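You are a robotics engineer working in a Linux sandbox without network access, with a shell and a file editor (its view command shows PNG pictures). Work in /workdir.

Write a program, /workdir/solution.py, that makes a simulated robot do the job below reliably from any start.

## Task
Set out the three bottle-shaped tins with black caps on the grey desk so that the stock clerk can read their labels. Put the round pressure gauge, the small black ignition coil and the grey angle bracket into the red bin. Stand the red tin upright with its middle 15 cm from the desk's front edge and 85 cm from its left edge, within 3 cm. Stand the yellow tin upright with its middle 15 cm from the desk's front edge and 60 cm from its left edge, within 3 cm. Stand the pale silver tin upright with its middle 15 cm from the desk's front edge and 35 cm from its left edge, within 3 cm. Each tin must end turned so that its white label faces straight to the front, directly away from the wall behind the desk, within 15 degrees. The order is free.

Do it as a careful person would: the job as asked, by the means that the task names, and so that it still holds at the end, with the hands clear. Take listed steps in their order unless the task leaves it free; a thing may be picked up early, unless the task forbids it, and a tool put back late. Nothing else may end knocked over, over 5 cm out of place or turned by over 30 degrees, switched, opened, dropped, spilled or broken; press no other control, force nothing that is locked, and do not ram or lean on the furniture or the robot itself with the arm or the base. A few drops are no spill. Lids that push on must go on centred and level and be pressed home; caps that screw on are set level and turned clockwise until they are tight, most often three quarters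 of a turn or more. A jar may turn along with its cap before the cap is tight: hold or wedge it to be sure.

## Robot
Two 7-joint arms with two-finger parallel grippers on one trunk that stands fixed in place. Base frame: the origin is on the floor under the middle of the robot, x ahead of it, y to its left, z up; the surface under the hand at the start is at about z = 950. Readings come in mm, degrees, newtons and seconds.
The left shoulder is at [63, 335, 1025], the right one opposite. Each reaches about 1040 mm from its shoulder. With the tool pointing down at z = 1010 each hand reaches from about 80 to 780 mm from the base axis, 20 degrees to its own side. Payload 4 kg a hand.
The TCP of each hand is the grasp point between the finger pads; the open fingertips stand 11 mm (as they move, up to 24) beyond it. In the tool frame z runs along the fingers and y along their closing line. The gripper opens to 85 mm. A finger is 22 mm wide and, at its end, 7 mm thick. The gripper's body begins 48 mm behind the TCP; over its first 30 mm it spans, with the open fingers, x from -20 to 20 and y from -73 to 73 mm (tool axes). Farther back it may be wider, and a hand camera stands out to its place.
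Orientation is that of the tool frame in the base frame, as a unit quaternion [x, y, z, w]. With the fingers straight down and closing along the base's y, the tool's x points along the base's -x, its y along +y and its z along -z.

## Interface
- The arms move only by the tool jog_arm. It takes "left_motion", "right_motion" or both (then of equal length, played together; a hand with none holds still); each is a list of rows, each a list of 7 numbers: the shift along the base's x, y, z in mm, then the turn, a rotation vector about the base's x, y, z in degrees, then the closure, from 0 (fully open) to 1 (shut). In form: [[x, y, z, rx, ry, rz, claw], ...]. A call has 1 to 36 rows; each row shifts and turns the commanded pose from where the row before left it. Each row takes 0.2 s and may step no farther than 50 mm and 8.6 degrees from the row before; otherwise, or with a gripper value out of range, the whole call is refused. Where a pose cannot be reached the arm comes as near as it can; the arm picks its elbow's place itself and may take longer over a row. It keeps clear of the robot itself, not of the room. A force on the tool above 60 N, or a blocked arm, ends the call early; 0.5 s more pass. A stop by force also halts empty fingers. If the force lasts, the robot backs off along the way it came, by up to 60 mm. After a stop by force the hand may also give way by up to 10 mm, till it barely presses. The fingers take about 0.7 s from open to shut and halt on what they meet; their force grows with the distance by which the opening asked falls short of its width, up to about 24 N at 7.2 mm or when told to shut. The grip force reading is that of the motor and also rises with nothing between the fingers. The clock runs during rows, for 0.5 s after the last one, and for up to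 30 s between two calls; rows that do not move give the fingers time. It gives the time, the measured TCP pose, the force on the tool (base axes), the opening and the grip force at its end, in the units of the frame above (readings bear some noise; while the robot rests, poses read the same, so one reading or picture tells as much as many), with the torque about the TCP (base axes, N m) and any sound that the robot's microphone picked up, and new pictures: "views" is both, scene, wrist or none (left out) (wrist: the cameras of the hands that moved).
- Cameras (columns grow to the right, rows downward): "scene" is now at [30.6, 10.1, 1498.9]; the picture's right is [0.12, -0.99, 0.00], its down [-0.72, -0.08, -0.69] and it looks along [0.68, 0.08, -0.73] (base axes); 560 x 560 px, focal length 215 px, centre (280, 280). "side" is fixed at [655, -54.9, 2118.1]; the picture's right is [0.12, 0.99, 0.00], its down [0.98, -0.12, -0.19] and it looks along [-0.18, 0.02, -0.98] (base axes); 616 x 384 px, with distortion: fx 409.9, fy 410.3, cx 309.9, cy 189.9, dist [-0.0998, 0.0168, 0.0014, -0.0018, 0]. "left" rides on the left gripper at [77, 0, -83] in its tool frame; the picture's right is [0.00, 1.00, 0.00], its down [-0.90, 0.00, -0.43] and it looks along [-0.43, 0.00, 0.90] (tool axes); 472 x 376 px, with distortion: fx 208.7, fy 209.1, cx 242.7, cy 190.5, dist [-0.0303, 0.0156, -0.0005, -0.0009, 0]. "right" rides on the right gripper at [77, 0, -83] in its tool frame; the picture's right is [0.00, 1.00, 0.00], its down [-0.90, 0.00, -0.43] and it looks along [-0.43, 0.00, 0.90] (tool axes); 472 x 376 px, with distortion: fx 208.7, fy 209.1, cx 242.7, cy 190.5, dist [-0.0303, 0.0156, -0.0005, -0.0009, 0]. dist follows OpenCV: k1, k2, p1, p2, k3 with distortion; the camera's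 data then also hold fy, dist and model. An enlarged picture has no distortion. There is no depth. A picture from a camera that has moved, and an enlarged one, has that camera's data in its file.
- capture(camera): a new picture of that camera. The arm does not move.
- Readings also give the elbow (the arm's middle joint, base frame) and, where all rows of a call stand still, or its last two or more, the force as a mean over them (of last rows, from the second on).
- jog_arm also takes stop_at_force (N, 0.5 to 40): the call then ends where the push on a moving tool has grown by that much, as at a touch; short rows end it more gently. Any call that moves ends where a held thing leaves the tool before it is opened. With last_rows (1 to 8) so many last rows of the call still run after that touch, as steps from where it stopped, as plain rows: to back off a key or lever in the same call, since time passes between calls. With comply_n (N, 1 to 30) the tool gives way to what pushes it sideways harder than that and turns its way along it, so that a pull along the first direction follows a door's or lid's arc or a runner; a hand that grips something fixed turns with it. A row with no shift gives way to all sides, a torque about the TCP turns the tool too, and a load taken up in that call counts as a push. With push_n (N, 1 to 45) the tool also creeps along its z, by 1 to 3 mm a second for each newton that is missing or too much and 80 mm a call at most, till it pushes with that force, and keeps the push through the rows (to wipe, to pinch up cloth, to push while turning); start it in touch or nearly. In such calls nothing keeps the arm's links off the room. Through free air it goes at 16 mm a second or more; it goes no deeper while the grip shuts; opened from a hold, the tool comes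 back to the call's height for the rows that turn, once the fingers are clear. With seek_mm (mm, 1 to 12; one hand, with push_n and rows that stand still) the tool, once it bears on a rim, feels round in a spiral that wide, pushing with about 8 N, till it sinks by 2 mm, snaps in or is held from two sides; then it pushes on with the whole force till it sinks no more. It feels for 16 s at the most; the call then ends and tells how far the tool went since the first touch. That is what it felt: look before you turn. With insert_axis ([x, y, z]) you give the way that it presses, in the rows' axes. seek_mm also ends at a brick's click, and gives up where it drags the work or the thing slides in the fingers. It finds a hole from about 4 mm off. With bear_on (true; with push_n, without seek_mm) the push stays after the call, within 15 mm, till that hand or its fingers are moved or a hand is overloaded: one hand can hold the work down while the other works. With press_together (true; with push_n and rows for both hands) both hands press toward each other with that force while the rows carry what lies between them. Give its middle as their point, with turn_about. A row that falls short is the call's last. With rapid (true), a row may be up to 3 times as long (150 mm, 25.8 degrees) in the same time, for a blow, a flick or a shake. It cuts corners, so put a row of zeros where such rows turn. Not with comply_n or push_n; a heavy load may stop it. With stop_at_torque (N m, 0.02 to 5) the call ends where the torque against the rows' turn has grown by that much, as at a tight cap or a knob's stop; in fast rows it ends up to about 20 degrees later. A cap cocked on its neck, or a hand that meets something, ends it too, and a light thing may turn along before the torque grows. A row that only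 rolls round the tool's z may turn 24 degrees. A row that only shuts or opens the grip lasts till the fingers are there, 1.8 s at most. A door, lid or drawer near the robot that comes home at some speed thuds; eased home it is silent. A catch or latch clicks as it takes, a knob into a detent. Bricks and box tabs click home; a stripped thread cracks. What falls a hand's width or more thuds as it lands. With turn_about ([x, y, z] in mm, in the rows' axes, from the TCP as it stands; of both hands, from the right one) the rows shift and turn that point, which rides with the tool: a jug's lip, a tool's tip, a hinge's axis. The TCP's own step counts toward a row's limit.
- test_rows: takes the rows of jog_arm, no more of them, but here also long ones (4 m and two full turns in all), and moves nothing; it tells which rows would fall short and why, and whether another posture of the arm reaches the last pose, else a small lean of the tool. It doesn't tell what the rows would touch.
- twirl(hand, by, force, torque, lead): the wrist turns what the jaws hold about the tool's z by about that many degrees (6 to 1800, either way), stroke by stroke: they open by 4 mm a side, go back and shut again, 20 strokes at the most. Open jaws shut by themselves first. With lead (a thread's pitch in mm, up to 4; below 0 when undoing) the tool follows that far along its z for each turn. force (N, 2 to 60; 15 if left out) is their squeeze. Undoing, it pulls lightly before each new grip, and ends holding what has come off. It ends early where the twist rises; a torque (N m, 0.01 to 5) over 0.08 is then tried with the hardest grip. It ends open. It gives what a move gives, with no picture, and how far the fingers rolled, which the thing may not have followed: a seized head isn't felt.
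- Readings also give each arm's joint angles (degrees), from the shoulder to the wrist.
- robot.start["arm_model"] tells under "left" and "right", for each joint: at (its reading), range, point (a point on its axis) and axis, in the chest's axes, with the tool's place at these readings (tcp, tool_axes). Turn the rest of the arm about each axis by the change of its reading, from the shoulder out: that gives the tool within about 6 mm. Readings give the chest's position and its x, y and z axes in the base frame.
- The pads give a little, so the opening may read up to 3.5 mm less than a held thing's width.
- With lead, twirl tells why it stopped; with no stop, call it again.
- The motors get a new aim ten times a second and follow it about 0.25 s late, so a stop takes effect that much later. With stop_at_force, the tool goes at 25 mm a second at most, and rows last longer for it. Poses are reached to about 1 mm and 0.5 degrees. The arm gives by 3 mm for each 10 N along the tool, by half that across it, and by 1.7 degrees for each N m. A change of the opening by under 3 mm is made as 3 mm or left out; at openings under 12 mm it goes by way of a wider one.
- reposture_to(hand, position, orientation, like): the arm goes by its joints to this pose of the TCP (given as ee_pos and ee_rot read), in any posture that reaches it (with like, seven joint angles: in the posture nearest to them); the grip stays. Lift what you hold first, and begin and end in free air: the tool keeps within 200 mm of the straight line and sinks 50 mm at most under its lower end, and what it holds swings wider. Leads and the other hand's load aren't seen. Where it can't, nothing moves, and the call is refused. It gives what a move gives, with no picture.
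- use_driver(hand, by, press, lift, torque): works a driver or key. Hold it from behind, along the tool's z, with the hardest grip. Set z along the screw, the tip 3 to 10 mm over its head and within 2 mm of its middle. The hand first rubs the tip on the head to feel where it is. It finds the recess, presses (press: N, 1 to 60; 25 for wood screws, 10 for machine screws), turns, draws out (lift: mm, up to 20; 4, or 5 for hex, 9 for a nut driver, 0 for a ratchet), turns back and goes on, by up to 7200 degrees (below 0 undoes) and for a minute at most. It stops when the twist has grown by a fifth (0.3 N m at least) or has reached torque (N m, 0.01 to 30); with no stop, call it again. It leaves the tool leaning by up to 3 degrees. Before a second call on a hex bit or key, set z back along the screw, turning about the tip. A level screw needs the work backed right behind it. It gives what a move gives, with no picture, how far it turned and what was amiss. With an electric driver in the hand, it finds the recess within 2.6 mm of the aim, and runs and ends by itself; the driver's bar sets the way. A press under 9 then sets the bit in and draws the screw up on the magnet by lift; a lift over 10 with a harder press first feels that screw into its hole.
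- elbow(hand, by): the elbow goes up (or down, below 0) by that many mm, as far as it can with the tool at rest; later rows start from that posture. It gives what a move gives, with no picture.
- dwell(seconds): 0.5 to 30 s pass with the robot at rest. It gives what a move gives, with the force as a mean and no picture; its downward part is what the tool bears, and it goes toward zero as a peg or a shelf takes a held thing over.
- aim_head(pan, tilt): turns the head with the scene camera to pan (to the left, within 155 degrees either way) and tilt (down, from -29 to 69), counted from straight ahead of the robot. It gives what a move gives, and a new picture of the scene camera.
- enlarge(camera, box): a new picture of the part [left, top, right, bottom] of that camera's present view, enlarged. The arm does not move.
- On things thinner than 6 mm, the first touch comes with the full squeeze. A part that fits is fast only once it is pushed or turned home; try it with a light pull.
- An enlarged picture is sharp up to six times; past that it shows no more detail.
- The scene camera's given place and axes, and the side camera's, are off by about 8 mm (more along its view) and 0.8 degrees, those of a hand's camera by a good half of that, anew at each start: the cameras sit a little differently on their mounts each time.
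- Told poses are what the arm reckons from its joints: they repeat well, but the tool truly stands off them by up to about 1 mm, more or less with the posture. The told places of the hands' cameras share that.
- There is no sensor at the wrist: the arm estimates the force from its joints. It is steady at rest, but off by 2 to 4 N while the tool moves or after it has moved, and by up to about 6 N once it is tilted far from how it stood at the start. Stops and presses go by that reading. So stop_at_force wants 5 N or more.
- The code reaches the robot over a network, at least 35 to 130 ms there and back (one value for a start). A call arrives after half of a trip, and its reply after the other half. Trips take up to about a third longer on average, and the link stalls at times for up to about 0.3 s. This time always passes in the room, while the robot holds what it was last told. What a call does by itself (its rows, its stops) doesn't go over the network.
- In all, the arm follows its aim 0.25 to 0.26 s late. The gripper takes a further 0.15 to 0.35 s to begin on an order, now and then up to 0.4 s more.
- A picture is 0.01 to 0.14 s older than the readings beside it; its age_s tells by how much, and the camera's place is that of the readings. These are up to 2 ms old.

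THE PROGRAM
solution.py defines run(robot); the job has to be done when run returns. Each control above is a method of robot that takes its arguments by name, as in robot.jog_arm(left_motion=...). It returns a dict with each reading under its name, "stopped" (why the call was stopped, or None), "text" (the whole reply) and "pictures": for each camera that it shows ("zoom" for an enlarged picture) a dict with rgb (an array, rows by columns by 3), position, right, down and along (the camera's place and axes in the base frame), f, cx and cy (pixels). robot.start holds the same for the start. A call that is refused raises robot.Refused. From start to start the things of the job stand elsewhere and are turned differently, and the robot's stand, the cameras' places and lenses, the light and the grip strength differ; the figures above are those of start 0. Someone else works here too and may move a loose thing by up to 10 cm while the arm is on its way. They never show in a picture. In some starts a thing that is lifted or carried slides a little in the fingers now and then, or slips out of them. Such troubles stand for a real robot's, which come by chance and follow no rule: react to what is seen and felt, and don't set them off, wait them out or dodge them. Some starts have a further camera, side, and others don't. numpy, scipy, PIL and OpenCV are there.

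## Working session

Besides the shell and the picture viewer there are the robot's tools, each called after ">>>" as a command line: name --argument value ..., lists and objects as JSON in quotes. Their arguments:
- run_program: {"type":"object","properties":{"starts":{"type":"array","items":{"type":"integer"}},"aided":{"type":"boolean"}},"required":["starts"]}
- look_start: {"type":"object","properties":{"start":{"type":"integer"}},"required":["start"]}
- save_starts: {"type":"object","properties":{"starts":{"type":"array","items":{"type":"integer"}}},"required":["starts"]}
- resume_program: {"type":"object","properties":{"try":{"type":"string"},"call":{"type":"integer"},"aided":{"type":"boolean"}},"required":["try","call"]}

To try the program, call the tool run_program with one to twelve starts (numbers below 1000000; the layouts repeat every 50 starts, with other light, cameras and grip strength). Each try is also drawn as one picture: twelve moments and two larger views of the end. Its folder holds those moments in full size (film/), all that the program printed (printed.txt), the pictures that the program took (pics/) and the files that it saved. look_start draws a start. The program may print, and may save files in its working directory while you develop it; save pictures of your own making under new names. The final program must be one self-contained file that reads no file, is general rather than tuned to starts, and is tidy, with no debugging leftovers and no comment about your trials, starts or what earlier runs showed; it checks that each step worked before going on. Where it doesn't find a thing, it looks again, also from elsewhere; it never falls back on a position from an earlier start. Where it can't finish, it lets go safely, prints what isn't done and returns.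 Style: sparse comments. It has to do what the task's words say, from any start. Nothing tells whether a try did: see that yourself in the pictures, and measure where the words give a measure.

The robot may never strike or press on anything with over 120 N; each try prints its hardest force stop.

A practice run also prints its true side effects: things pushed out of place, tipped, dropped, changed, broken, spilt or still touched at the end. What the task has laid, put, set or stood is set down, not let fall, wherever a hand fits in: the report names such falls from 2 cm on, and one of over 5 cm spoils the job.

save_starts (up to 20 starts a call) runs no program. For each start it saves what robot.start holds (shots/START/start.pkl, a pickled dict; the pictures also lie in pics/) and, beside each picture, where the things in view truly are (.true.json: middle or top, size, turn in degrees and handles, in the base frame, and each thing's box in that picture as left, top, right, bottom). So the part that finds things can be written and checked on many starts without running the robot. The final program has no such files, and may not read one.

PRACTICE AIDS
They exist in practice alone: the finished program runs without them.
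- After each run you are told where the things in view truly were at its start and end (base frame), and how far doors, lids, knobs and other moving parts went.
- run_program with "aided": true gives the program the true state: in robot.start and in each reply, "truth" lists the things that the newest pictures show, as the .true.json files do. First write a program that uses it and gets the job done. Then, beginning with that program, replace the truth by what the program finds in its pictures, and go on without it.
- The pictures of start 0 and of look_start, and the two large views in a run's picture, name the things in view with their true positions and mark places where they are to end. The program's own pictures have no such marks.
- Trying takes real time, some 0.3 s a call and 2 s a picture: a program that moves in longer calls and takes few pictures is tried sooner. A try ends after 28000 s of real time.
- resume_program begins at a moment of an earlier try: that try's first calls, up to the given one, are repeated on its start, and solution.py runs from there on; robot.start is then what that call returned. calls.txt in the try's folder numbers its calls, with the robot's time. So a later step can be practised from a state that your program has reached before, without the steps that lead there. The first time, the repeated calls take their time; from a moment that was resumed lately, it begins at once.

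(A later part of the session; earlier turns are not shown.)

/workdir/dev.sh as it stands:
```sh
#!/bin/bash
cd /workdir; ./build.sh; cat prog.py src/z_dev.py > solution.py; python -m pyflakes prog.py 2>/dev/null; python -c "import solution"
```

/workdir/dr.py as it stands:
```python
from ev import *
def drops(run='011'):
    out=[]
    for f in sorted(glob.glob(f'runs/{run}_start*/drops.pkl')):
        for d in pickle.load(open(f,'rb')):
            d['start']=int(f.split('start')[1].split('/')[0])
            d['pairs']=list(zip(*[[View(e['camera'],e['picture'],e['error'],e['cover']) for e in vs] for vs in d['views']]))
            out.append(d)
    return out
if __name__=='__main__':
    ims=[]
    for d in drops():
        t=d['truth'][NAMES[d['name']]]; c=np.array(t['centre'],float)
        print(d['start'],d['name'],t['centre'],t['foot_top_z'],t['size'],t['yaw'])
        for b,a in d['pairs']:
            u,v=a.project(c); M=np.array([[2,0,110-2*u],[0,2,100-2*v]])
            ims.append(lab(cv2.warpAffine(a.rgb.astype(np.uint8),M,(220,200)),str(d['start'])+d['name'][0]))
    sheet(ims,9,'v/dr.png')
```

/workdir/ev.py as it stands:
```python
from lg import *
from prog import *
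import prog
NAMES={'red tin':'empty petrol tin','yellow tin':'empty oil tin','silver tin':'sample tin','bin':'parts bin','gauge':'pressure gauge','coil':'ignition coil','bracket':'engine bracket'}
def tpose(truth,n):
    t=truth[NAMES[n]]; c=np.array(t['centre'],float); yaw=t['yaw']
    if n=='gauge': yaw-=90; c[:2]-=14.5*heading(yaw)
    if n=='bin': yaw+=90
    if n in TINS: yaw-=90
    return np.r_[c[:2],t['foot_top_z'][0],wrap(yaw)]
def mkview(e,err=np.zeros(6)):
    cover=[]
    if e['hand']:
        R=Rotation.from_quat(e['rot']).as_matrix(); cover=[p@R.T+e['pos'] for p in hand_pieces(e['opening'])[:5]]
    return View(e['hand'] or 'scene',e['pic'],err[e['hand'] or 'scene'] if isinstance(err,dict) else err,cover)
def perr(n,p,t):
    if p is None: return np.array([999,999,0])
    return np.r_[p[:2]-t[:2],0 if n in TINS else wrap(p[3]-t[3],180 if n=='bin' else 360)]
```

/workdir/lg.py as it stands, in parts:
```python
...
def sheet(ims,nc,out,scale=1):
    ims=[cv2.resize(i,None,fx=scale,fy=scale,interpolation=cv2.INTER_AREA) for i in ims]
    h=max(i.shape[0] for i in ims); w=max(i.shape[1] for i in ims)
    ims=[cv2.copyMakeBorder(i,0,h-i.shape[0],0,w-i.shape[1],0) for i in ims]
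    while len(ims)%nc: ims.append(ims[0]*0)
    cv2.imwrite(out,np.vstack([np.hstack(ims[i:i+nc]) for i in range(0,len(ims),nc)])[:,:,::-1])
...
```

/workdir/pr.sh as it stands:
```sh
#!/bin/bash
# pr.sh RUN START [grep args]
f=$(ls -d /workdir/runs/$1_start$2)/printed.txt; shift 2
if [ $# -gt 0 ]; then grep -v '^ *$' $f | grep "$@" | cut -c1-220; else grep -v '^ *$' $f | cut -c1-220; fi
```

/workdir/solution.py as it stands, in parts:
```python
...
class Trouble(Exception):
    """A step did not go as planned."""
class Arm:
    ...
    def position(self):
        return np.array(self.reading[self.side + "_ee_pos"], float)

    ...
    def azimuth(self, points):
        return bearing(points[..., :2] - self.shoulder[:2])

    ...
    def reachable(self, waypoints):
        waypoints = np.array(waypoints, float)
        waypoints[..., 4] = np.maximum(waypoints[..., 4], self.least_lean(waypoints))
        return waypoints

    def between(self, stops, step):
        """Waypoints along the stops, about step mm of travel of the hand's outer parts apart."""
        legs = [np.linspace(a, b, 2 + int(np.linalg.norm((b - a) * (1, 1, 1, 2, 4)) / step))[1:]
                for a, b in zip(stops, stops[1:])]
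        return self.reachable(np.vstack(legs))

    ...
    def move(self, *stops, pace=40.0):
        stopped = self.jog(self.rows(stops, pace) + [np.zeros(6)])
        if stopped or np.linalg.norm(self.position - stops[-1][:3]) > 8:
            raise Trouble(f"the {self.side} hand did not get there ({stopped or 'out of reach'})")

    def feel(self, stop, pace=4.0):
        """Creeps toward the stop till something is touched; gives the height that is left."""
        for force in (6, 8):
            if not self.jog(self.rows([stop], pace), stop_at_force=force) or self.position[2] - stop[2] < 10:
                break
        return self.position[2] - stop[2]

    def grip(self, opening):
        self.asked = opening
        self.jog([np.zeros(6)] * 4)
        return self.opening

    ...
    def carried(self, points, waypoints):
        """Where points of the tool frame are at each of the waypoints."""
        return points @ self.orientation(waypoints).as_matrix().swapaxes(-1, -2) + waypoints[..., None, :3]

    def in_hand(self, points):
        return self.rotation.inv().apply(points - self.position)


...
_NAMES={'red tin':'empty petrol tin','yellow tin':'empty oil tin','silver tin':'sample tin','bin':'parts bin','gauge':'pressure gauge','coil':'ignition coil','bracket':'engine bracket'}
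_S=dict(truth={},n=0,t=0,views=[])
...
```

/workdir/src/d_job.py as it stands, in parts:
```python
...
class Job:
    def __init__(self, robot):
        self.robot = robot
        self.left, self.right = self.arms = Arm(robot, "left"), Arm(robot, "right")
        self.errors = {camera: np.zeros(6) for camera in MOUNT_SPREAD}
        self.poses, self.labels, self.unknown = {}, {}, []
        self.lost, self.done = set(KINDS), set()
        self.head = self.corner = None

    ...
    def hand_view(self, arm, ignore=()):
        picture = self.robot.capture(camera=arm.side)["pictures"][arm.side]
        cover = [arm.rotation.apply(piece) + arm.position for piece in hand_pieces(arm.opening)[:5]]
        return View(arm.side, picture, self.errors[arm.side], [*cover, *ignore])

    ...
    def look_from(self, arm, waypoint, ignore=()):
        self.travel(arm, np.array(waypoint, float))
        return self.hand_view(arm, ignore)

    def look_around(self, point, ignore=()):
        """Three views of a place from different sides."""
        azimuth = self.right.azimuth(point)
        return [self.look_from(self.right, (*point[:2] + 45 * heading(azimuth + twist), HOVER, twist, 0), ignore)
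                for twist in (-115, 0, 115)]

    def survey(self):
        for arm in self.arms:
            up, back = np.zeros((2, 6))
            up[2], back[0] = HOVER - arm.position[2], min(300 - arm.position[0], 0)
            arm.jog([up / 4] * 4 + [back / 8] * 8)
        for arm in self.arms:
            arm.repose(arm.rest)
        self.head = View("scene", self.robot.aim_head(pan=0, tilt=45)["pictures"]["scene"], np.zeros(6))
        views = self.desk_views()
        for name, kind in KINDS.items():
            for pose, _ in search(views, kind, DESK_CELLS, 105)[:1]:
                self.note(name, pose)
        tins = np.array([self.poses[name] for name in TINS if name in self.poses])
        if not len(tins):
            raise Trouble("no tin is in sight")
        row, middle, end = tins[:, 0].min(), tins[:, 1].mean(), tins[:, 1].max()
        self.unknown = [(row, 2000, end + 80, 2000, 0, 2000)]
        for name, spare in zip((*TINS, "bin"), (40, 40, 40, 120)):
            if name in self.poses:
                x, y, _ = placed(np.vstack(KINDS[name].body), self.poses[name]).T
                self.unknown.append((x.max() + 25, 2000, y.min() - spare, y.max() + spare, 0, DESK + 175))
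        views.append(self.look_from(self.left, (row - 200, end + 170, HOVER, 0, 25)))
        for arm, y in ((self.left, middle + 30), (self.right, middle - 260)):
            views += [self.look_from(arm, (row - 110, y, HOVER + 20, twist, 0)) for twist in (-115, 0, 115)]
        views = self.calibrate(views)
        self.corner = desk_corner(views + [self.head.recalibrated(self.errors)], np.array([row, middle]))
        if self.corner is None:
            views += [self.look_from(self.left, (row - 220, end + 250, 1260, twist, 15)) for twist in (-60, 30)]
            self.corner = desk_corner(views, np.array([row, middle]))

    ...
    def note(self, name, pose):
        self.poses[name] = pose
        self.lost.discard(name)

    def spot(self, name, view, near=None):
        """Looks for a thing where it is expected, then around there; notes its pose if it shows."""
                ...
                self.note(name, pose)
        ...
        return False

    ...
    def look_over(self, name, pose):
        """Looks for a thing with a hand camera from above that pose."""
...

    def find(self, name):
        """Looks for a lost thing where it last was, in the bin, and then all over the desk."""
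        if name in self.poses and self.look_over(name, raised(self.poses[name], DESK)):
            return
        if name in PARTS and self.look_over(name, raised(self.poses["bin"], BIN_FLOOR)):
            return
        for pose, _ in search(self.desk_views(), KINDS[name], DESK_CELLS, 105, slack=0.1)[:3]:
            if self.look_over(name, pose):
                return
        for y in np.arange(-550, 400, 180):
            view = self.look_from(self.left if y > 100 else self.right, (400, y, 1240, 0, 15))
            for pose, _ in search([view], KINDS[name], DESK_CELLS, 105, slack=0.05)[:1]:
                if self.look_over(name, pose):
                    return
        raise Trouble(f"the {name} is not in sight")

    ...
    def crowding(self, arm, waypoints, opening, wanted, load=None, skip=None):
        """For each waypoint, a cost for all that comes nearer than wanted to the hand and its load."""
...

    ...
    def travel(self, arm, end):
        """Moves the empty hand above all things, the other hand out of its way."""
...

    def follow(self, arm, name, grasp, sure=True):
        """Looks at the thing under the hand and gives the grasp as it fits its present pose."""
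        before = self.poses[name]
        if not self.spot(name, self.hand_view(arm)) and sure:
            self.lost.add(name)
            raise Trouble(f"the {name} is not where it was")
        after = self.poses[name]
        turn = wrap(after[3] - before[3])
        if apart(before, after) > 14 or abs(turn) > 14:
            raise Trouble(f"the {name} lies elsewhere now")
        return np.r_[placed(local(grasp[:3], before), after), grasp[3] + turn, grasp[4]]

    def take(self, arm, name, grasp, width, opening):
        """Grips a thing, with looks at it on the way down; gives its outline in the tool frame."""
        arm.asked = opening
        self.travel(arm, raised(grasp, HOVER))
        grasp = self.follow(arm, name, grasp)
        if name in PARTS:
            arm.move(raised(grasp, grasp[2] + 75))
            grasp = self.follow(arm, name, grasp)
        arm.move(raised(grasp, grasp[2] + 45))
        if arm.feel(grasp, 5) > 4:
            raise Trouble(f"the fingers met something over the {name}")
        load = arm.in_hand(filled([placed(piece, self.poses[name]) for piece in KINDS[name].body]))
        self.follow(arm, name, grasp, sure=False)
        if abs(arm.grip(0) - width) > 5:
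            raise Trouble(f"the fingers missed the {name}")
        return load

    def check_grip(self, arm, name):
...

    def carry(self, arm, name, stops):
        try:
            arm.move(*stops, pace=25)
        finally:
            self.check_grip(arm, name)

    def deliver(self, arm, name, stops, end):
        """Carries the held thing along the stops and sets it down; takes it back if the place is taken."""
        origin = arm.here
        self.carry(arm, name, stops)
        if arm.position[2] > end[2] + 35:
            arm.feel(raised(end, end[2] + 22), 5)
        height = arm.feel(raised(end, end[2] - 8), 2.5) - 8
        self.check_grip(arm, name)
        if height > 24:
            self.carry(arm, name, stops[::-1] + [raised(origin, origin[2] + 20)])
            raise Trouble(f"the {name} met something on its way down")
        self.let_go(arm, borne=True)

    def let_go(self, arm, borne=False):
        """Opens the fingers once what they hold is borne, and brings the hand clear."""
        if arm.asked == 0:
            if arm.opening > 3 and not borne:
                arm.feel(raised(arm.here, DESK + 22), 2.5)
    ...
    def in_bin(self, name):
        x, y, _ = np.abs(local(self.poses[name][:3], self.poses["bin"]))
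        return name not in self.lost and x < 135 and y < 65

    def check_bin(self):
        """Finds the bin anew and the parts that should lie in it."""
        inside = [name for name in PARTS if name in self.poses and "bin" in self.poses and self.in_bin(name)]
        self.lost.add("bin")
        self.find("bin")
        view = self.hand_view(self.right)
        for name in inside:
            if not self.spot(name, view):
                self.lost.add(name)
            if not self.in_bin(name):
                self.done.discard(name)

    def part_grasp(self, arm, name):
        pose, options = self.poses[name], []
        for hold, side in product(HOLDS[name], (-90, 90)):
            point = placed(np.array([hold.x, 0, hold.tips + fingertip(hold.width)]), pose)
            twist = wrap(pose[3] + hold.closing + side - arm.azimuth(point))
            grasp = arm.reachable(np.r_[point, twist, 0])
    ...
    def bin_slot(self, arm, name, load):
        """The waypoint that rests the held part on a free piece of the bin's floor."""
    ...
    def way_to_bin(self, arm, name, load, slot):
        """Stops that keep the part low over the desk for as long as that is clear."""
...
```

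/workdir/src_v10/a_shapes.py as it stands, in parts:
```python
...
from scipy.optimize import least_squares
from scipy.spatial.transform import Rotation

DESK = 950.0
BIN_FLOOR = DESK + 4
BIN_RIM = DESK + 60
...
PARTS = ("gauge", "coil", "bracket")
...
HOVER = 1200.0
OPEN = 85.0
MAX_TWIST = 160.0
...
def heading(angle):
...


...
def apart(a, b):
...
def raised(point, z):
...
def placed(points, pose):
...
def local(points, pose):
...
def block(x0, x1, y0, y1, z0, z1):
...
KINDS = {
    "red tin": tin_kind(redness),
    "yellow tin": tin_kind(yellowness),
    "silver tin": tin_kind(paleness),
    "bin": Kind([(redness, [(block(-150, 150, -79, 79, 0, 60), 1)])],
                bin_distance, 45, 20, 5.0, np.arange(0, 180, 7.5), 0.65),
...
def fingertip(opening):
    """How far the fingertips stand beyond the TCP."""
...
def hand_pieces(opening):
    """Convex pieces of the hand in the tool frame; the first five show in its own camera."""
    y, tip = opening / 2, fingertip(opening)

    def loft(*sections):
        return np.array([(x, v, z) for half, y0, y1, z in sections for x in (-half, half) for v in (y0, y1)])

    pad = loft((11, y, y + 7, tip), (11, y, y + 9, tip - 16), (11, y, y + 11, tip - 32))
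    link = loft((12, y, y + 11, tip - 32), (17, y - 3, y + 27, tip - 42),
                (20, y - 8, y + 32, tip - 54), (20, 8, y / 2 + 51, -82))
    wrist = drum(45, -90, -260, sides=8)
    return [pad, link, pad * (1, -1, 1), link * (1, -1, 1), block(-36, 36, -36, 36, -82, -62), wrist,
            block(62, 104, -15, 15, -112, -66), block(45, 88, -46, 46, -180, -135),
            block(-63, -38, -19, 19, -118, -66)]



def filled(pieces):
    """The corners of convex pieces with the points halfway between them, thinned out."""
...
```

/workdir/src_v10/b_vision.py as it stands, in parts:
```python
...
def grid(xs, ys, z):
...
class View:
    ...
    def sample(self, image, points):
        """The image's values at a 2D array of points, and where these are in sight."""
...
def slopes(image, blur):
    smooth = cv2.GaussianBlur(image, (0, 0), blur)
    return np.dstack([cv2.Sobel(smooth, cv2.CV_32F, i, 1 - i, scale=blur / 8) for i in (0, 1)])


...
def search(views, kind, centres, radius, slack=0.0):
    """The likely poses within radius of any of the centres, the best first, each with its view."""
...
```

```bash
cd /workdir && cp src_v10/d_job.py src/d_job.py && python - <<'EOF'
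p='src/a_shapes.py'; s=open(p).read()
s=s.replace("from scipy.spatial.transform import Rotation","from scipy.spatial import KDTree\nfrom scipy.spatial.transform import Rotation")
s=s.replace('''            block(-63, -38, -19, 19, -118, -66)]


''','''            block(-63, -38, -19, 19, -118, -66)]

''')
open(p,'w').write(s)

p='src/b_vision.py'; s=open(p).read()
s="\n"+s
s+='''

def fresh_edges(before, after, points):
    """Plan of the edges that only the later view shows, as unit vectors at twice their angle."""
    (old, was_seen), (new, seen) = (view.sample(np.log(view.rgb + 40), points) for view in (before, after))
    old, new = (slopes(image, 1.0) for image in (old, new))
    thin = cv2.Canny(*(np.int16(part * 8000) for part in np.dsplit(new, 2)), 110, 220, L2gradient=True) > 0
    old, new = (((slope[..., :3] + 1j * slope[..., 3:]) ** 2).sum(-1) for slope in (old, new))
    fresh = thin * cv2.erode(seen * was_seen, np.ones((7, 7))) * (abs(new) > 2 * cv2.dilate(abs(old), np.ones((3, 3))))
    field = cv2.blur(fresh[..., None] * heading(np.angle(new, deg=True)), (3, 3))
    return field / np.maximum(np.linalg.norm(field, axis=-1, keepdims=True), 0.1)


def new_outline(before, after, centre, grain=1.5):
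    """Points in space on the edges of what has come to lie near centre between two sets of like views."""
    xs, ys = (centre[i] + np.arange(-300, 300, grain) for i in (0, 1))
    fields = [fresh_edges(*pair, grid(xs, ys, DESK)) for pair in zip(before, after)]
    outline = []
    for z in DESK + np.arange(12, 104, 2.0):
        votes = 0
        for view, field in zip(after, fields):
            scale = (view.eye[2] - DESK) / (view.eye[2] - z)
            warp = np.c_[scale * np.eye(2), (1 - scale) * (view.eye[:2] - (xs[0], ys[0])) / grain]
            votes += cv2.warpAffine(field, warp, (len(xs), len(ys)), flags=cv2.WARP_INVERSE_MAP | cv2.INTER_LINEAR)
        outline.append(grid(xs, ys, z)[np.linalg.norm(votes, axis=-1) > 3.3])
    return np.vstack(outline)


def largest_cluster(points):
    """The densest group of the points that is no larger than a part; None if there is none."""
    points = points[KDTree(points).query_ball_point(points, 6, return_length=True) > 8]
    if len(points) < 60:
        return None
    middle = points[KDTree(points[:, :2]).query_ball_point(points[:, :2], 60, return_length=True).argmax()]
    for radius in (80, 55):
        cluster = points[apart(points, middle) < radius]
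        middle = cluster.mean(0)
    return cluster
'''
open(p,'w').write(s)

p='src/d_job.py'; s=open(p).read()
def rep(a,b):
    global s
    assert s.count(a)==1,a
    s=s.replace(a,b)
rep('''        self.poses, self.labels, self.unknown = {}, {}, []
''','''        self.poses, self.labels, self.unknown = {}, {}, []
        self.watched, self.tumbled = {}, {}
''')
rep('''    def survey(self):
''','''    def look_around(self, point):
        sides = np.arange(-144, 145, 72)
        places = point[:2] + 40 * heading(self.right.azimuth(point) + sides)
        return [self.look_from(self.right, (*place, HOVER + 20, side, 0)) for place, side in zip(places, sides)]

    def survey(self):
''')
rep('''        self.poses[name] = pose
        self.lost.discard(name)
''','''        self.poses[name] = pose
        self.lost.discard(name)
        self.tumbled.pop(name, None)
''')
rep('''    def find(self, name):
''','''    def watch(self, name):
        """Takes pictures of where a part will cross the bin's rim, by which to find it if it falls."""
        tray = self.poses["bin"]
        point = placed(np.clip(local(self.poses[name][:3], tray), (-110, -50, 0), (110, 50, 0)), tray)
        self.watched = {name: (point, self.look_around(point))}

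    def find_tumbled(self, name):
        """Looks for a part in any attitude, as that which is new since it was watched."""
        point, before = self.watched[name]
        outline = new_outline(before, self.look_around(point), point)
        for other, pose in self.poses.items():
            if other != name:
                outline = outline[KINDS[other].distance(local(outline, pose)) > 3]
        outline = largest_cluster(outline)
        if outline is None:
            return False
        middle, size, yaw = cv2.minAreaRect(np.float32(outline[:, :2]))
        high = np.percentile(outline[:, 2], 95) > BIN_RIM + 15
        self.note(name, np.r_[middle, BIN_RIM if high else DESK, yaw + 90 * (size[1] > size[0])])
        self.tumbled[name] = outline
        return True

    def find(self, name):
''')
rep('''        if name in PARTS and self.look_over(name, raised(self.poses["bin"], BIN_FLOOR)):
''','''        if name in self.watched and self.find_tumbled(name):
            return
        if name in PARTS and self.look_over(name, raised(self.poses["bin"], BIN_FLOOR)):
''')
rep('''    def follow(self, arm, name, grasp, sure=True):
        """Looks at the thing under the hand and gives the grasp as it fits its present pose."""
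        before = self.poses[name]
        if not self.spot(name, self.hand_view(arm)) and sure:
''','''    def follow(self, arm, name, grasp):
        """Looks at the thing under the hand and gives the grasp as it fits its present pose."""
        before = self.poses[name]
        if not self.spot(name, self.hand_view(arm)):
''')
rep('''        load = arm.in_hand(filled([placed(piece, self.poses[name]) for piece in KINDS[name].body]))
        self.follow(arm, name, grasp, sure=False)
        if abs(arm.grip(0) - width) > 5:
            raise Trouble(f"the fingers missed the {name}")
        return load
''','''        pose = self.poses[name]
        if any(apart(pose, seen) > 20 for seen, _ in search([self.hand_view(arm)], KINDS[name], [pose], 60)[:1]):
            raise Trouble(f"the {name} is no longer between the fingers")
        if abs(arm.grip(0) - width) > 5:
            raise Trouble(f"the fingers missed the {name}")
        return arm.in_hand(filled([placed(piece, pose) for piece in KINDS[name].body]))

    def take_tumbled(self, arm, name):
        """Grips the top of a part of which only the outline is known."""
        outline, options = self.tumbled[name], []
        tips = max(np.percentile(outline[:, 2], 95) - 19, DESK + 3)
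        top = outline[outline[:, 2] > tips + 5]
        for twist in np.arange(-MAX_TWIST, MAX_TWIST + 1, 10):
            frame = np.r_[top.mean(0), arm.azimuth(top.mean(0)) + twist]
            along, across, _ = local(top, frame).T
            low, high = np.percentile(across, (2, 98))
            point = placed(np.array([np.percentile(along, (2, 98)).mean(), (low + high) / 2, 0]), frame)
            grasp = arm.reachable(np.r_[point[:2], tips + fingertip(min(high - low, OPEN)), twist, 0])
            for spare in (30, 16):
                opening = min(high - low + spare, OPEN)
                cost = (3 * self.crowding(arm, grasp[None], opening, 10, skip=name)[0]
                        + (high - low) / 4 + abs(twist) / 80 + 200 / max(opening - high + low, 1))
                options.append((cost, grasp, opening))
        _, grasp, arm.asked = min(options, key=lambda option: option[0])
        self.travel(arm, raised(grasp, HOVER))
        arm.move(raised(grasp, max(grasp[2] + 45, BIN_RIM + 35)))
        self.lost.add(name)
        if arm.feel(grasp, 5) > 10 or arm.grip(0) < 3:
            raise Trouble(f"the fingers missed the {name}")
        return arm.in_hand(filled([outline[::len(outline) // 30], outline[::len(outline) // 30] * (1, 1, 0) + (0, 0, DESK)]))
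''')
rep('''    def carry(self, arm, name, stops):
        try:
            arm.move(*stops, pace=25)
        finally:
            self.check_grip(arm, name)

    def deliver(self, arm, name, stops, end):
        """Carries the held thing along the stops and sets it down; takes it back if the place is taken."""
        origin = arm.here
        self.carry(arm, name, stops)
        if arm.position[2] > end[2] + 35:
            arm.feel(raised(end, end[2] + 22), 5)
        height = arm.feel(raised(end, end[2] - 8), 2.5) - 8
        self.check_grip(arm, name)
        if height > 24:
''','''    def carry(self, arm, name, stops):
        """Moves the held thing along the stops, higher once it has slid or met something; tells by how much."""
        for extra in (0, 20, 40):
            try:
                arm.move(*(raised(stop, stop[2] + extra) for stop in stops), pace=25)
                self.check_grip(arm, name)
                return extra
            except Trouble:
                self.check_grip(arm, name)
                stops = arm.between([stops[0], *stops], 25)
                stops = stops[apart(stops, arm.position).argmin():]
        raise Trouble(f"the {name} cannot be carried there")

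    def deliver(self, arm, name, stops, end, leeway=8):
        """Carries the held thing along the stops and sets it down; takes it back if the place is taken."""
        origin = arm.here
        extra = self.carry(arm, name, stops)
        if arm.position[2] > end[2] + 35 + extra:
            arm.feel(raised(end, end[2] + 22 + extra), 5)
        height = arm.feel(raised(end, end[2] - leeway), 2.5) - leeway
        self.check_grip(arm, name)
        if height > 24 + extra:
''')
rep('''        return name not in self.lost and x < 135 and y < 65
''','''        return name not in self.lost and x < 142 and y < 72 and self.poses[name][2] < BIN_RIM
''')
rep('''        inside = [name for name in PARTS if name in self.poses and "bin" in self.poses and self.in_bin(name)]
''','''        inside = [name for name in PARTS if name in self.poses and name not in self.tumbled and self.in_bin(name)]
''')
rep('''        if not self.in_bin(name):
            load = self.take(arm, name, *self.part_grasp(arm, name))
            slot, middle = self.bin_slot(arm, name, load), arm.in_hand(self.poses[name][:3])
            self.deliver(arm, name, self.way_to_bin(arm, name, load, slot), slot)
            self.note(name, np.r_[arm.carried(middle[None], slot)[0, :2], BIN_FLOOR, 0])
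            self.check_bin()
        return self.in_bin(name)
''','''        if self.in_bin(name):
            return True
        if name not in self.watched:
            self.watch(name)
        if name in self.tumbled:
            load = self.take_tumbled(arm, name)
        else:
            load = self.take(arm, name, *self.part_grasp(arm, name))
        slot, middle = self.bin_slot(arm, name, load), arm.in_hand(self.poses[name][:3])
        leeway = max(arm.position[2] - fingertip(arm.opening) - DESK, 8)
        self.deliver(arm, name, self.way_to_bin(arm, name, load, slot), slot, leeway)
        self.poses[name] = np.r_[arm.carried(middle[None], slot)[0, :2], BIN_FLOOR, 0]
        self.lost.discard(name)
        self.check_bin()
        return self.in_bin(name)
''')
open(p,'w').write(s)
EOF
cat > drop_hook.py <<'EOF'


# ---- dev only: drops each part once at the rim
_carry = Job.carry
_dropped, _out = set(), []
def _drop_carry(self, arm, name, stops):
    if name in PARTS and name not in _dropped:
        _dropped.add(name)
        rng = np.random.default_rng(int(abs(self.poses[name][0]) * 10))
        middle = arm.in_hand(self.poses[name][:3])
        path = arm.between([arm.here, *stops], 3)
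        c = local(arm.carried(middle[None], path)[:, 0], self.poses["bin"])
        outside = np.maximum(np.abs(c[:, 0]) - 148, np.abs(c[:, 1]) - 78)
        off = rng.choice([0, 8, 14, 20])
        k = np.argmax(outside < off)
        _carry(self, arm, name, path[:k + 1][::-1][::6][::-1])
        arm.grip(OPEN)
        self.let_go(arm)
        self.poses[name] = np.r_[arm.position[:2], DESK, 0]; self.lost.add(name)
        raise Trouble(f"the {name} DROPPED {off}")
    return _carry(self, arm, name, stops)
Job.carry = _drop_carry
_new_outline = new_outline
def new_outline(before, after, centre):
    import pickle
    _out.append(dict(centre=centre, truth=dict(_S['truth']), name=_S['name'], poses=dict(_S['job'].poses),
                     views=[[dict(camera=v.camera, picture=v.picture, error=_S['job'].errors[v.camera], cover=v.cover) for v in vs] for vs in (before, after)]))
    pickle.dump(_out, open('drops.pkl', 'wb'))
    return _new_outline(before, after, centre)
_ft = Job.find_tumbled
def _find_tumbled(self, name):
    _S['name'], _S['job'] = name, self
    r = _ft(self, name)
    t = _S['truth'][_NAMES[name]]
    print('TUMBLED', name, r, *((self.poses[name], len(self.tumbled[name]), np.percentile(self.tumbled[name][:, 2], 95)) if r else ()), 'true', t['centre'], t['foot_top_z'])
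    return r
Job.find_tumbled = _find_tumbled
Job.stand = lambda self, name: True
EOF
./dev.sh && python - <<'EOF'
s=open('/workdir/solution.py').read()
open('/workdir/solution.py','w').write(s+open('/workdir/drop_hook.py').read())
EOF
python - <<'EOF'
import sys; sys.path.insert(0,'/workdir')
import os; os.chdir('/workdir')
from dr import *
import time
d=drops()[3]; b,a=zip(*d['pairs']); t=time.time()
o=new_outline(b+b[:2],a+a[:2],d['centre']); print(o.shape,time.time()-t); c=largest_cluster(o); print(len(c),c.mean(0),d['truth'][NAMES[d['name']]]['centre'])
print(largest_cluster(o[:0]))
EOF
```

```text
(3605, 3) 0.44712328910827637
3404 [ 652.88586302 -178.78193263 1007.04347826] [654.0, -182.0, 997.0]
None
```

```bash
cd /workdir && sed -i 's/cv2.Sobel(smooth, cv2.CV_32F, i, 1 - i, scale=blur \/ 8) for i in (0, 1)/cv2.Sobel(smooth, cv2.CV_32F, 1 - i, i, scale=blur \/ 8) for i in (0, 1)/' src/b_vision.py && grep -n Sobel src/b_vision.py && cat > devdrop.sh <<'EOF'
#!/bin/bash
cd /workdir; ./dev.sh; cat drop_hook.py >> solution.py; python -c "import solution"
EOF
chmod +x devdrop.sh; ./devdrop.sh
```

```text
84:    return np.dstack([cv2.Sobel(smooth, cv2.CV_32F, 1 - i, i, scale=blur / 8) for i in (0, 1)])
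```

>>> run_program --starts '[19,20,21,23,26,27]' --aided true

```text
start 19: the program ran to its end; ended at 540 s after 261 calls; force stops 0; side effects: stock bracket tipped; stock gauge tipped; stock coil was dropped, not set down; ignition coil was let fall 6 cm into its place; engine bracket was let fall 2 cm into its place; picture: runs/012_start19/film.png
truly, at the start (base frame, mm): pressure gauge middle [402.0, -205.0, 963.0], turned -138.0 degrees; parts bin middle [581.0, -330.0, 980.0], turned 0.0 degrees; ignition coil middle [349.0, -323.0, 966.0], turned 106.0 degrees; engine bracket middle [364.0, 195.0, 965.0], turned 72.0 degrees; empty petrol tin middle [506.0, -77.0, 1036.0], turned 171.0 degrees; grey desk top [650.0, -60.0, 950.0], turned -90.0 degrees; empty oil tin middle [517.0, 146.0, 1036.0], turned 15.0 degrees; sample tin middle [521.0, 301.0, 1036.0], turned 3.0 degrees; empty petrol tin cap middle [506.0, -77.0, 1116.0], turned 171.0 degrees; empty oil tin cap middle [517.0, 146.0, 1116.0], turned 15.0 degrees; sample tin cap middle [521.0, 301.0, 1116.0], turned 3.0 degrees; end cover middle [433.0, -483.0, 962.0], turned -114.0 degrees; silencer middle [796.0, -180.0, 977.0], turned -83.0 degrees; seal box middle [774.0, -9.0, 980.0], turned -104.0 degrees; seal box middle [782.0, -382.0, 980.0], turned -93.0 degrees
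truly, at the end (base frame, mm): pressure gauge middle [594.0, -307.0, 980.0], turned -107.0 degrees; parts bin middle [586.0, -329.0, 980.0], turned -1.0 degrees; ignition coil middle [478.0, -289.0, 973.0], turned 81.0 degrees; engine bracket middle [533.0, -326.0, 1000.0], turned -1.0 degrees; empty petrol tin middle [528.0, -68.0, 1036.0], turned 176.0 degrees; grey desk top [650.0, -60.0, 950.0], turned -90.0 degrees; empty oil tin middle [517.0, 146.0, 1036.0], turned 15.0 degrees; sample tin middle [521.0, 301.0, 1036.0], turned 3.0 degrees; end cover middle [433.0, -483.0, 962.0], turned -114.0 degrees; sample tin cap middle [521.0, 301.0, 1116.0], turned 3.0 degrees; seal box middle [362.0, -645.0, 980.0], turned -71.0 degrees; empty oil tin cap middle [517.0, 146.0, 1116.0], turned 15.0 degrees; pliers middle [568.0, -677.0, 958.0], turned -91.0 degrees; rucksack middle [714.0, 548.0, 1169.0], turned -80.0 degrees

start 20: the program ran to its end; ended at 341 s after 144 calls; force stops 0; side effects: stock bracket tipped; stock gauge tipped; stock coil was dropped, not set down; ignition coil was let fall 6 cm into its place; picture: runs/012_start20/film.png
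truly, at the start (base frame, mm): pressure gauge middle [479.0, -94.0, 963.0], turned -45.0 degrees; parts bin middle [698.0, -284.0, 980.0], turned 3.0 degrees; ignition coil middle [469.0, -304.0, 966.0], turned 148.0 degrees; engine bracket middle [487.0, 24.0, 965.0], turned 81.0 degrees; empty petrol tin middle [613.0, -39.0, 1036.0], turned -25.0 degrees; grey desk top [700.0, -110.0, 950.0], turned -90.0 degrees; empty oil tin middle [603.0, 109.0, 1036.0], turned -151.0 degrees; sample tin middle [660.0, 292.0, 1036.0], turned -159.0 degrees; empty oil tin cap middle [603.0, 109.0, 1116.0], turned -151.0 degrees; empty petrol tin cap middle [613.0, -39.0, 1116.0], turned -25.0 degrees; end cover middle [522.0, -488.0, 962.0], turned -114.0 degrees; sample tin cap middle [660.0, 292.0, 1116.0], turned -159.0 degrees
truly, at the end (base frame, mm): pressure gauge middle [718.0, -287.0, 967.0], turned -115.0 degrees; parts bin middle [700.0, -284.0, 980.0], turned 3.0 degrees; ignition coil middle [689.0, -217.0, 970.0], turned 71.0 degrees; engine bracket middle [644.0, -297.0, 1001.0], turned 3.0 degrees; empty petrol tin middle [613.0, -39.0, 1036.0], turned -25.0 degrees; grey desk top [700.0, -110.0, 950.0], turned -90.0 degrees; empty oil tin middle [603.0, 109.0, 1036.0], turned -151.0 degrees; sample tin middle [660.0, 292.0, 1036.0], turned -159.0 degrees; end cover middle [522.0, -488.0, 962.0], turned -114.0 degrees; seal box middle [451.0, -650.0, 980.0], turned -71.0 degrees; sample tin cap middle [660.0, 292.0, 1116.0], turned -159.0 degrees

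start 21: the program ran to its end; ended at 869 s after 399 calls; force stops 0; side effects: stock cover on the floor; stock cover was pushed out of place; old tray was pushed out of place; stock bracket was dropped, not set down; picture: runs/012_start21/film.png
truly, at the start (base frame, mm): pressure gauge middle [387.0, -113.0, 963.0], turned -51.0 degrees; parts bin middle [583.0, -330.0, 980.0], turned 0.0 degrees; ignition coil middle [341.0, -340.0, 966.0], turned -25.0 degrees; engine bracket middle [417.0, 21.0, 965.0], turned -147.0 degrees; empty petrol tin middle [556.0, -17.0, 1036.0], turned 54.0 degrees; grey desk top [650.0, -60.0, 950.0], turned -90.0 degrees; empty oil tin middle [531.0, 147.0, 1036.0], turned 1.0 degrees; sample tin middle [523.0, 294.0, 1036.0], turned 71.0 degrees; empty oil tin cap middle [531.0, 147.0, 1116.0], turned 1.0 degrees; empty petrol tin cap middle [556.0, -17.0, 1116.0], turned 54.0 degrees; sample tin cap middle [523.0, 294.0, 1116.0], turned 71.0 degrees; end cover middle [435.0, -483.0, 962.0], turned -114.0 degrees; pump body middle [771.0, 215.0, 1035.0], turned -97.0 degrees
truly, at the end (base frame, mm): pressure gauge middle [452.0, -215.0, 967.0], turned -170.0 degrees; parts bin middle [460.0, -323.0, 980.0], turned -149.0 degrees; ignition coil middle [501.0, -162.0, 966.0], turned 123.0 degrees; engine bracket middle [547.0, -108.0, 965.0], turned -177.0 degrees; empty petrol tin middle [556.0, -17.0, 1036.0], turned 54.0 degrees; grey desk top [650.0, -60.0, 950.0], turned -90.0 degrees; empty oil tin middle [531.0, 147.0, 1036.0], turned 1.0 degrees; sample tin middle [523.0, 294.0, 1036.0], turned 71.0 degrees; sample tin cap middle [523.0, 294.0, 1116.0], turned 71.0 degrees; seal box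 middle [364.0, -645.0, 980.0], turned -71.0 degrees; pliers middle [570.0, -677.0, 958.0], turned -91.0 degrees; empty oil tin cap middle [531.0, 147.0, 1116.0], turned 1.0 degrees; rucksack middle [716.0, 548.0, 1169.0], turned -80.0 degrees

start 23: the program ran to its end; ended at 723 s after 325 calls; force stops 0; side effects: stock bracket tipped; old tray was pushed out of place; stock cover was pushed out of place; stock bracket was dropped, not set down; picture: runs/012_start23/film.png
truly, at the start (base frame, mm): pressure gauge middle [435.0, -311.0, 963.0], turned -128.0 degrees; parts bin middle [620.0, -334.0, 980.0], turned 0.0 degrees; ignition coil middle [392.0, -107.0, 966.0], turned -162.0 degrees; engine bracket middle [346.0, 211.0, 965.0], turned 137.0 degrees; empty petrol tin middle [593.0, -90.0, 1036.0], turned -148.0 degrees; empty oil tin middle [548.0, 89.0, 1036.0], turned 156.0 degrees; sample tin middle [602.0, 294.0, 1036.0], turned -145.0 degrees; empty oil tin cap middle [548.0, 89.0, 1116.0], turned 156.0 degrees; empty petrol tin cap middle [593.0, -90.0, 1116.0], turned -148.0 degrees; sample tin cap middle [602.0, 294.0, 1116.0], turned -145.0 degrees; end cover middle [472.0, -487.0, 962.0], turned -114.0 degrees; seal box middle [401.0, -648.0, 980.0], turned -71.0 degrees
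truly, at the end (base frame, mm): pressure gauge middle [441.0, -355.0, 967.0], turned -76.0 degrees; parts bin middle [543.0, -325.0, 980.0], turned 125.0 degrees; ignition coil middle [510.0, -206.0, 973.0], turned 42.0 degrees; engine bracket middle [606.0, -242.0, 979.0], turned -143.0 degrees; empty petrol tin middle [628.0, -64.0, 1036.0], turned -150.0 degrees; empty oil tin middle [548.0, 89.0, 1036.0], turned 156.0 degrees; sample tin middle [602.0, 294.0, 1036.0], turned -145.0 degrees; end cover middle [388.0, -498.0, 962.0], turned -100.0 degrees; seal box middle [401.0, -648.0, 980.0], turned -71.0 degrees; sample tin cap middle [602.0, 294.0, 1116.0], turned -145.0 degrees; pliers middle [607.0, -681.0, 958.0], turned -91.0 degrees; empty oil tin cap middle [548.0, 89.0, 1116.0], turned 156.0 degrees; rucksack middle [753.0, 544.0, 1169.0], turned -80.0 degrees

start 26: the program ran to its end; ended at 390 s after 213 calls; force stops 0; side effects: stock gauge tipped; old tray was pushed out of place; stock coil was dropped, not set down; ignition coil was let fall 7 cm into its place; picture: runs/012_start26/film.png
truly, at the start (base frame, mm): pressure gauge middle [394.0, -167.0, 963.0], turned -76.0 degrees; parts bin middle [620.0, -350.0, 980.0], turned 0.0 degrees; ignition coil middle [467.0, -349.0, 966.0], turned 132.0 degrees; engine bracket middle [381.0, -30.0, 965.0], turned 140.0 degrees; empty petrol tin middle [645.0, -80.0, 1036.0], turned 53.0 degrees; grey desk top [650.0, -110.0, 950.0], turned -90.0 degrees; empty oil tin middle [590.0, 91.0, 1036.0], turned -109.0 degrees; sample tin middle [610.0, 255.0, 1036.0], turned 19.0 degrees; empty oil tin cap middle [590.0, 91.0, 1116.0], turned -109.0 degrees; sample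 tin cap middle [610.0, 255.0, 1116.0], turned 19.0 degrees; empty petrol tin cap middle [645.0, -80.0, 1116.0], turned 53.0 degrees; end cover middle [472.0, -503.0, 962.0], turned -114.0 degrees
truly, at the end (base frame, mm): pressure gauge middle [628.0, -334.0, 967.0], turned -14.0 degrees; parts bin middle [635.0, -404.0, 980.0], turned 0.0 degrees; ignition coil middle [598.0, -408.0, 973.0], turned 117.0 degrees; engine bracket middle [525.0, -388.0, 965.0], turned 87.0 degrees; empty petrol tin middle [645.0, -80.0, 1036.0], turned 53.0 degrees; empty oil tin middle [590.0, 91.0, 1036.0], turned -109.0 degrees; sample tin middle [610.0, 255.0, 1036.0], turned 19.0 degrees; end cover middle [472.0, -503.0, 962.0], turned -114.0 degrees; seal box middle [401.0, -665.0, 980.0], turned -71.0 degrees; sample tin cap middle [610.0, 255.0, 1116.0], turned 19.0 degrees; pliers middle [607.0, -697.0, 958.0], turned -91.0 degrees; rucksack middle [753.0, 528.0, 1169.0], turned -80.0 degrees

start 27: the program ran to its end; ended at 795 s after 376 calls; force stops 0; side effects: old tray was pushed out of place; stock silencer was pushed out of place; picture: runs/012_start27/film.png
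truly, at the start (base frame, mm): pressure gauge middle [433.0, -179.0, 963.0], turned -119.0 degrees; parts bin middle [620.0, -348.0, 980.0], turned 0.0 degrees; ignition coil middle [455.0, -387.0, 966.0], turned 179.0 degrees; engine bracket middle [349.0, 16.0, 965.0], turned 104.0 degrees; empty petrol tin middle [603.0, -122.0, 1036.0], turned -115.0 degrees; grey desk top [650.0, -110.0, 950.0], turned -90.0 degrees; empty oil tin middle [616.0, 48.0, 1036.0], turned 124.0 degrees; sample tin middle [630.0, 285.0, 1036.0], turned 8.0 degrees; end cover middle [472.0, -501.0, 962.0], turned -114.0 degrees; empty oil tin cap middle [616.0, 48.0, 1116.0], turned 124.0 degrees; empty petrol tin cap middle [603.0, -122.0, 1116.0], turned -115.0 degrees; sample tin cap middle [630.0, 285.0, 1116.0], turned 8.0 degrees; seal box middle [401.0, -663.0, 980.0], turned -71.0 degrees; seal box middle [821.0, -401.0, 980.0], turned -93.0 degrees; pliers middle [607.0, -695.0, 958.0], turned -91.0 degrees
truly, at the end (base frame, mm): pressure gauge middle [751.0, -221.0, 967.0], turned -143.0 degrees; parts bin middle [680.0, -234.0, 980.0], turned 59.0 degrees; ignition coil middle [577.0, -336.0, 966.0], turned 38.0 degrees; engine bracket middle [527.0, -267.0, 965.0], turned -30.0 degrees; empty petrol tin middle [550.0, -55.0, 1036.0], turned -127.0 degrees; grey desk top [650.0, -110.0, 950.0], turned -90.0 degrees; empty oil tin middle [616.0, 48.0, 1036.0], turned 124.0 degrees; sample tin middle [630.0, 285.0, 1036.0], turned 8.0 degrees; end cover middle [453.0, -504.0, 962.0], turned -114.0 degrees; seal box middle [401.0, -663.0, 980.0], turned -71.0 degrees; sample tin cap middle [630.0, 285.0, 1116.0], turned 8.0 degrees; pliers middle [607.0, -695.0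, 958.0], turned -91.0 degrees; rucksack middle [753.0, 530.0, 1169.0], turned -80.0 degrees
```

```bash
cd /workdir && for s in 19 20 21 23 26 27; do echo "=== $s"; ./pr.sh 012 $s -E '^the|TUMBLED|^Not|^All|Trace|Error|^slot|4rows .* op ([3-9]|[1-7][0-9])\.[0-9] .*XX' | cut -c1-170 | head -24; done
```

```text
=== 19
the fingers missed the gauge
the gauge lies elsewhere now
slot gauge [ 583.2 -333.4  975.1  149.8    0. ] crowd [0.]
the gauge DROPPED 20
TUMBLED gauge True [ 456.7 -127.4  950.   164.7] 2352 1018.0 true [450.0, -104.0, 976.0] [927.0, 1025.0]
slot gauge [ 584.3 -332.9 1032.1  -60.2    0. ] crowd [0.]
the gauge slipped out of the fingers
TUMBLED gauge True [ 457.2 -136.   950.   130.2] 2115 1018.0 true [453.0, -115.0, 976.0] [927.0, 1025.0]
slot gauge [ 582.7 -332.2 1031.8   59.7    0. ] crowd [0.]
the gauge slipped out of the fingers
TUMBLED gauge True [ 469.4 -142.   950.   144.6] 2983 1020.0 true [456.0, -120.0, 976.0] [927.0, 1025.0]
slot gauge [ 581.4 -326.1 1028.7   59.     0. ] crowd [0.]
slot coil [ 585.9 -250.6  979.5  -99.3    0. ] crowd [1.8]
the coil DROPPED 20
the coil lies elsewhere now
the coil lies elsewhere now
the coil lies elsewhere now
the coil is not where it was
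the coil lies elsewhere now
the coil lies elsewhere now
the coil lies elsewhere now
the coil lies elsewhere now
slot bracket [ 603.6 -415.7  989.9   98.4    0. ] crowd [8.2]
the bracket DROPPED 8
=== 20
slot gauge [ 699.8 -284.6  975.5  147.7    0. ] crowd [0.]
the gauge DROPPED 14
slot gauge [ 700.2 -284.7  975.6  147.7    0. ] crowd [0.]
slot coil [ 697.7 -203.4  978.2  -98.4    0. ] crowd [2.8]
the coil DROPPED 0
TUMBLED coil True [ 693.2 -218.2  950.    72.2] 3837 992.0 true [690.0, -217.0, 970.0] [954.0, 986.0]
slot bracket [ 736.9 -366.3  992.5   96.     2.5] crowd [9.6]
the bracket DROPPED 8
TUMBLED bracket True [ 721.7 -279.2  950.   177.4] 1649 990.0 true [644.0, -297.0, 1001.0] [954.0, 1049.0]
All done.
=== 21
slot gauge [ 581.6 -329.   975.8  149.3    0. ] crowd [0.]
the gauge DROPPED 0
TUMBLED gauge True [ 500.9 -236.3 1010.    68.2] 3026 1044.0 true [506.0, -242.0, 1023.0] [1010.0, 1036.0]
slot gauge [ 590.9 -328.4 1052.3  -60.7    0. ] crowd [0.]
slot coil [ 585.  -239.7  979.7  -99.6    0. ] crowd [1.9]
the coil DROPPED 20
TUMBLED coil True [ 417.5 -303.6  950.    90. ] 3619 1000.0 true [407.0, -304.0, 966.0] [950.0, 982.0]
the fingers missed the coil
TUMBLED coil True [ 419.  -321.6  950.    90. ] 3891 1010.0 true [408.0, -323.0, 966.0] [950.0, 982.0]
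the fingers missed the coil
TUMBLED coil True [ 418.3 -321.6  950.    90. ] 3602 1014.0 true [408.0, -323.0, 966.0] [950.0, 982.0]
the fingers missed the coil
TUMBLED coil True [ 420.4 -323.6  950.    99.5] 3689 1011.1999999999998 true [408.0, -323.0, 966.0] [950.0, 982.0]
the fingers missed the coil
TUMBLED coil True [ 421.8 -322.2  950.    11.3] 3534 1006.0 true [408.0, -323.0, 966.0] [950.0, 982.0]
the fingers missed the coil
TUMBLED coil True [ 419.  -323.1  950.   180. ] 3927 1016.0 true [408.0, -323.0, 966.0] [950.0, 982.0]
the fingers missed the coil
TUMBLED coil True [ 419.  -321.6  950.    90. ] 3739 1018.0 true [408.0, -323.0, 966.0] [950.0, 982.0]
the fingers missed the coil
TUMBLED coil True [ 420.  -321.8  950.    99.5] 4023 1010.0 true [408.0, -323.0, 966.0] [950.0, 982.0]
the fingers missed the coil
slot bracket [ 562.3 -398.8  990.1   68.     0. ] crowd [7.5]
the bracket DROPPED 14
=== 23
slot gauge [ 620.6 -333.3  975.3  -30.2    0. ] crowd [0.2]
the gauge DROPPED 20
TUMBLED gauge True [ 537.9 -328.5 1010.    90. ] 4247 1030.0 true [524.0, -336.0, 982.0] [950.0, 1014.0]
slot gauge [ 621.4 -339.7 1039.1   90.5    0. ] crowd [0.]
the fingers missed the coil
the coil lies elsewhere now
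the coil lies elsewhere now
slot coil [ 632.3 -244.1  978.7  -97.6    0. ] crowd [1.4]
the coil DROPPED 8
TUMBLED coil True [ 528.5 -262.3  950.    90. ] 2713 1016.0 true [528.0, -263.0, 973.0] [950.0, 996.0]
slot coil [ 629.6 -263.3 1025.6  -65.7    0. ] crowd [0.]
the coil slipped out of the fingers
TUMBLED coil True [ 663.  -257.9 1010.   124.6] 10254 1042.0 true [518.0, -260.0, 973.0] [950.0, 997.0]
slot coil [ 623.2 -243.8 1051.8  142.3    0. ] crowd [0.1]
slot coil [ 566.4 -304.1 1053.1   29.     0. ] crowd [0.4]
the coil slipped out of the fingers
TUMBLED coil True [ 506.1 -265.5 1010.   123.3] 15480 1046.0 true [503.0, -200.0, 973.0] [950.0, 996.0]
slot coil [ 567.7 -300.4 1053.8  -91.4    0. ] crowd [0.]
slot bracket [ 666.7 -269.8  989.7 -153.6    0. ] crowd [1.7]
the bracket DROPPED 8
TUMBLED bracket True [ 561.1 -184.   950.     5.6] 6065 1020.0 true [604.0, -167.0, 979.0] [954.0, 1004.0]
slot bracket [ 660.3 -258.4 1023.6  -64.8    0. ] crowd [2.6]
the bracket met something on its way down
TUMBLED bracket True [ 627.9 -193.5 1010.    18.1] 16360 1026.0 true [624.0, -218.0, 979.0] [954.0, 1004.0]
=== 26
slot gauge [ 618.9 -352.1  974.8  -28.2    0. ] crowd [0.2]
the gauge DROPPED 20
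slot gauge [ 619.7 -352.3  976.3   31.8    0. ] crowd [0.2]
the coil lies elsewhere now
the coil lies elsewhere now
slot coil [ 634.4 -433.7  978.8 -140.2    0. ] crowd [0.1]
the coil DROPPED 0
TUMBLED coil True [ 592.4 -403.1  950.    59.7] 4897 1008.0 true [597.0, -408.0, 973.0] [945.0, 1001.0]
slot bracket [ 644.2 -442.1  990.1  -19.6    0. ] crowd [5.4]
the bracket DROPPED 20
the bracket is not where it was
the bracket is not where it was
the bracket is not where it was
the bracket is not where it was
the bracket is not where it was
the bracket is not where it was
the bracket is not where it was
the bracket is not where it was
Not done: bracket
=== 27
slot gauge [ 620.5 -354.7  974.9 -148.     0. ] crowd [0.]
the gauge slipped out of the fingers
slot gauge [ 621.  -355.6  975.7 -147.9    0. ] crowd [0.]
slot coil [ 621.5 -262.2  979.2  -97.4    0. ] crowd [1.7]
the coil DROPPED 20
TUMBLED coil True [ 517.8 -331.3 1010.   119.5] 1308 1026.0 true [520.0, -333.0, 989.0] [945.0, 1034.0]
slot coil [ 628.8 -268.4 1037.2  -96.7    0. ] crowd [0.]
the coil slipped out of the fingers
TUMBLED coil True [ 522.2 -308.3  950.    84.8] 802 1022.0 true [526.0, -307.0, 987.0] [950.0, 1024.0]
slot coil [ 620.8 -256.9 1033.5  142.     0. ] crowd [0.]
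the fingers missed the coil
TUMBLED coil True [ 643.8 -275.3 1010.   146.3] 5026 1034.0 true [614.0, -269.0, 987.0] [950.0, 1024.0]
the fingers missed the coil
TUMBLED coil True [ 645.3 -275.1 1010.   149. ] 5837 1032.0 true [614.0, -269.0, 987.0] [950.0, 1024.0]
the fingers missed the coil
TUMBLED coil True [ 641.5 -272.6 1010.   148.6] 5404 1034.0 true [614.0, -269.0, 987.0] [950.0, 1024.0]
the fingers missed the coil
TUMBLED coil True [ 647.8 -278.9 1010.   142.4] 5612 1032.0 true [614.0, -269.0, 987.0] [950.0, 1024.0]
the fingers missed the coil
TUMBLED coil True [ 643.2 -277.3 1010.   145. ] 5609 1032.0 true [614.0, -269.0, 987.0] [950.0, 1024.0]
the fingers missed the coil
slot bracket [ 699.9 -239.7  990.1 -133.5    0. ] crowd [30.2]
the bracket DROPPED 20
the fingers missed the bracket
```

```bash
cd /workdir && cat > t15.py <<'EOF'
from dr import *
import sys
ims=[]; cnt={}
col=cv2.applyColorMap(np.arange(256,dtype=np.uint8)[None],cv2.COLORMAP_JET)[0,:,::-1]
for d in drops(sys.argv[1]):
    key=(d['start'],d['name']); cnt[key]=cnt.get(key,0)+1
    if cnt[key]>1: continue
    t=d['truth'][NAMES[d['name']]]; c=np.array(t['centre'],float)
    b,a=zip(*d['pairs']); P=new_outline(b,a,d['centre']); raw=P
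    for o,p in d['poses'].items():
        if o!=d['name']: P=P[KINDS[o].distance(local(P,p))>3]
    C=largest_cluster(P)
    def draw(P):
        im=np.zeros((240,240,3),np.uint8)
        if P is None: return im
        for p in P[np.argsort(P[:,2])]:
            u,v=np.round(p[:2]-c[:2]+120).astype(int)
            cv2.circle(im,(int(u),int(v)),1,col[int(min(255,(p[2]-DESK)*2.55))].tolist(),-1)
        return im
    v=min(a,key=lambda v:apart(v.eye,c)); rgb=v.sample(v.rgb,grid(c[0]+np.arange(-120,120.),c[1]+np.arange(-120,120.),c[2]))[0].astype(np.uint8)
    ims+=[lab(x,str(d['start'])+d['name'][0]) for x in (rgb,draw(raw),draw(C))]
sheet(ims,9,'v/dr2.png',0.8)
EOF
python t15.py 012
```

```text
(no output)
```

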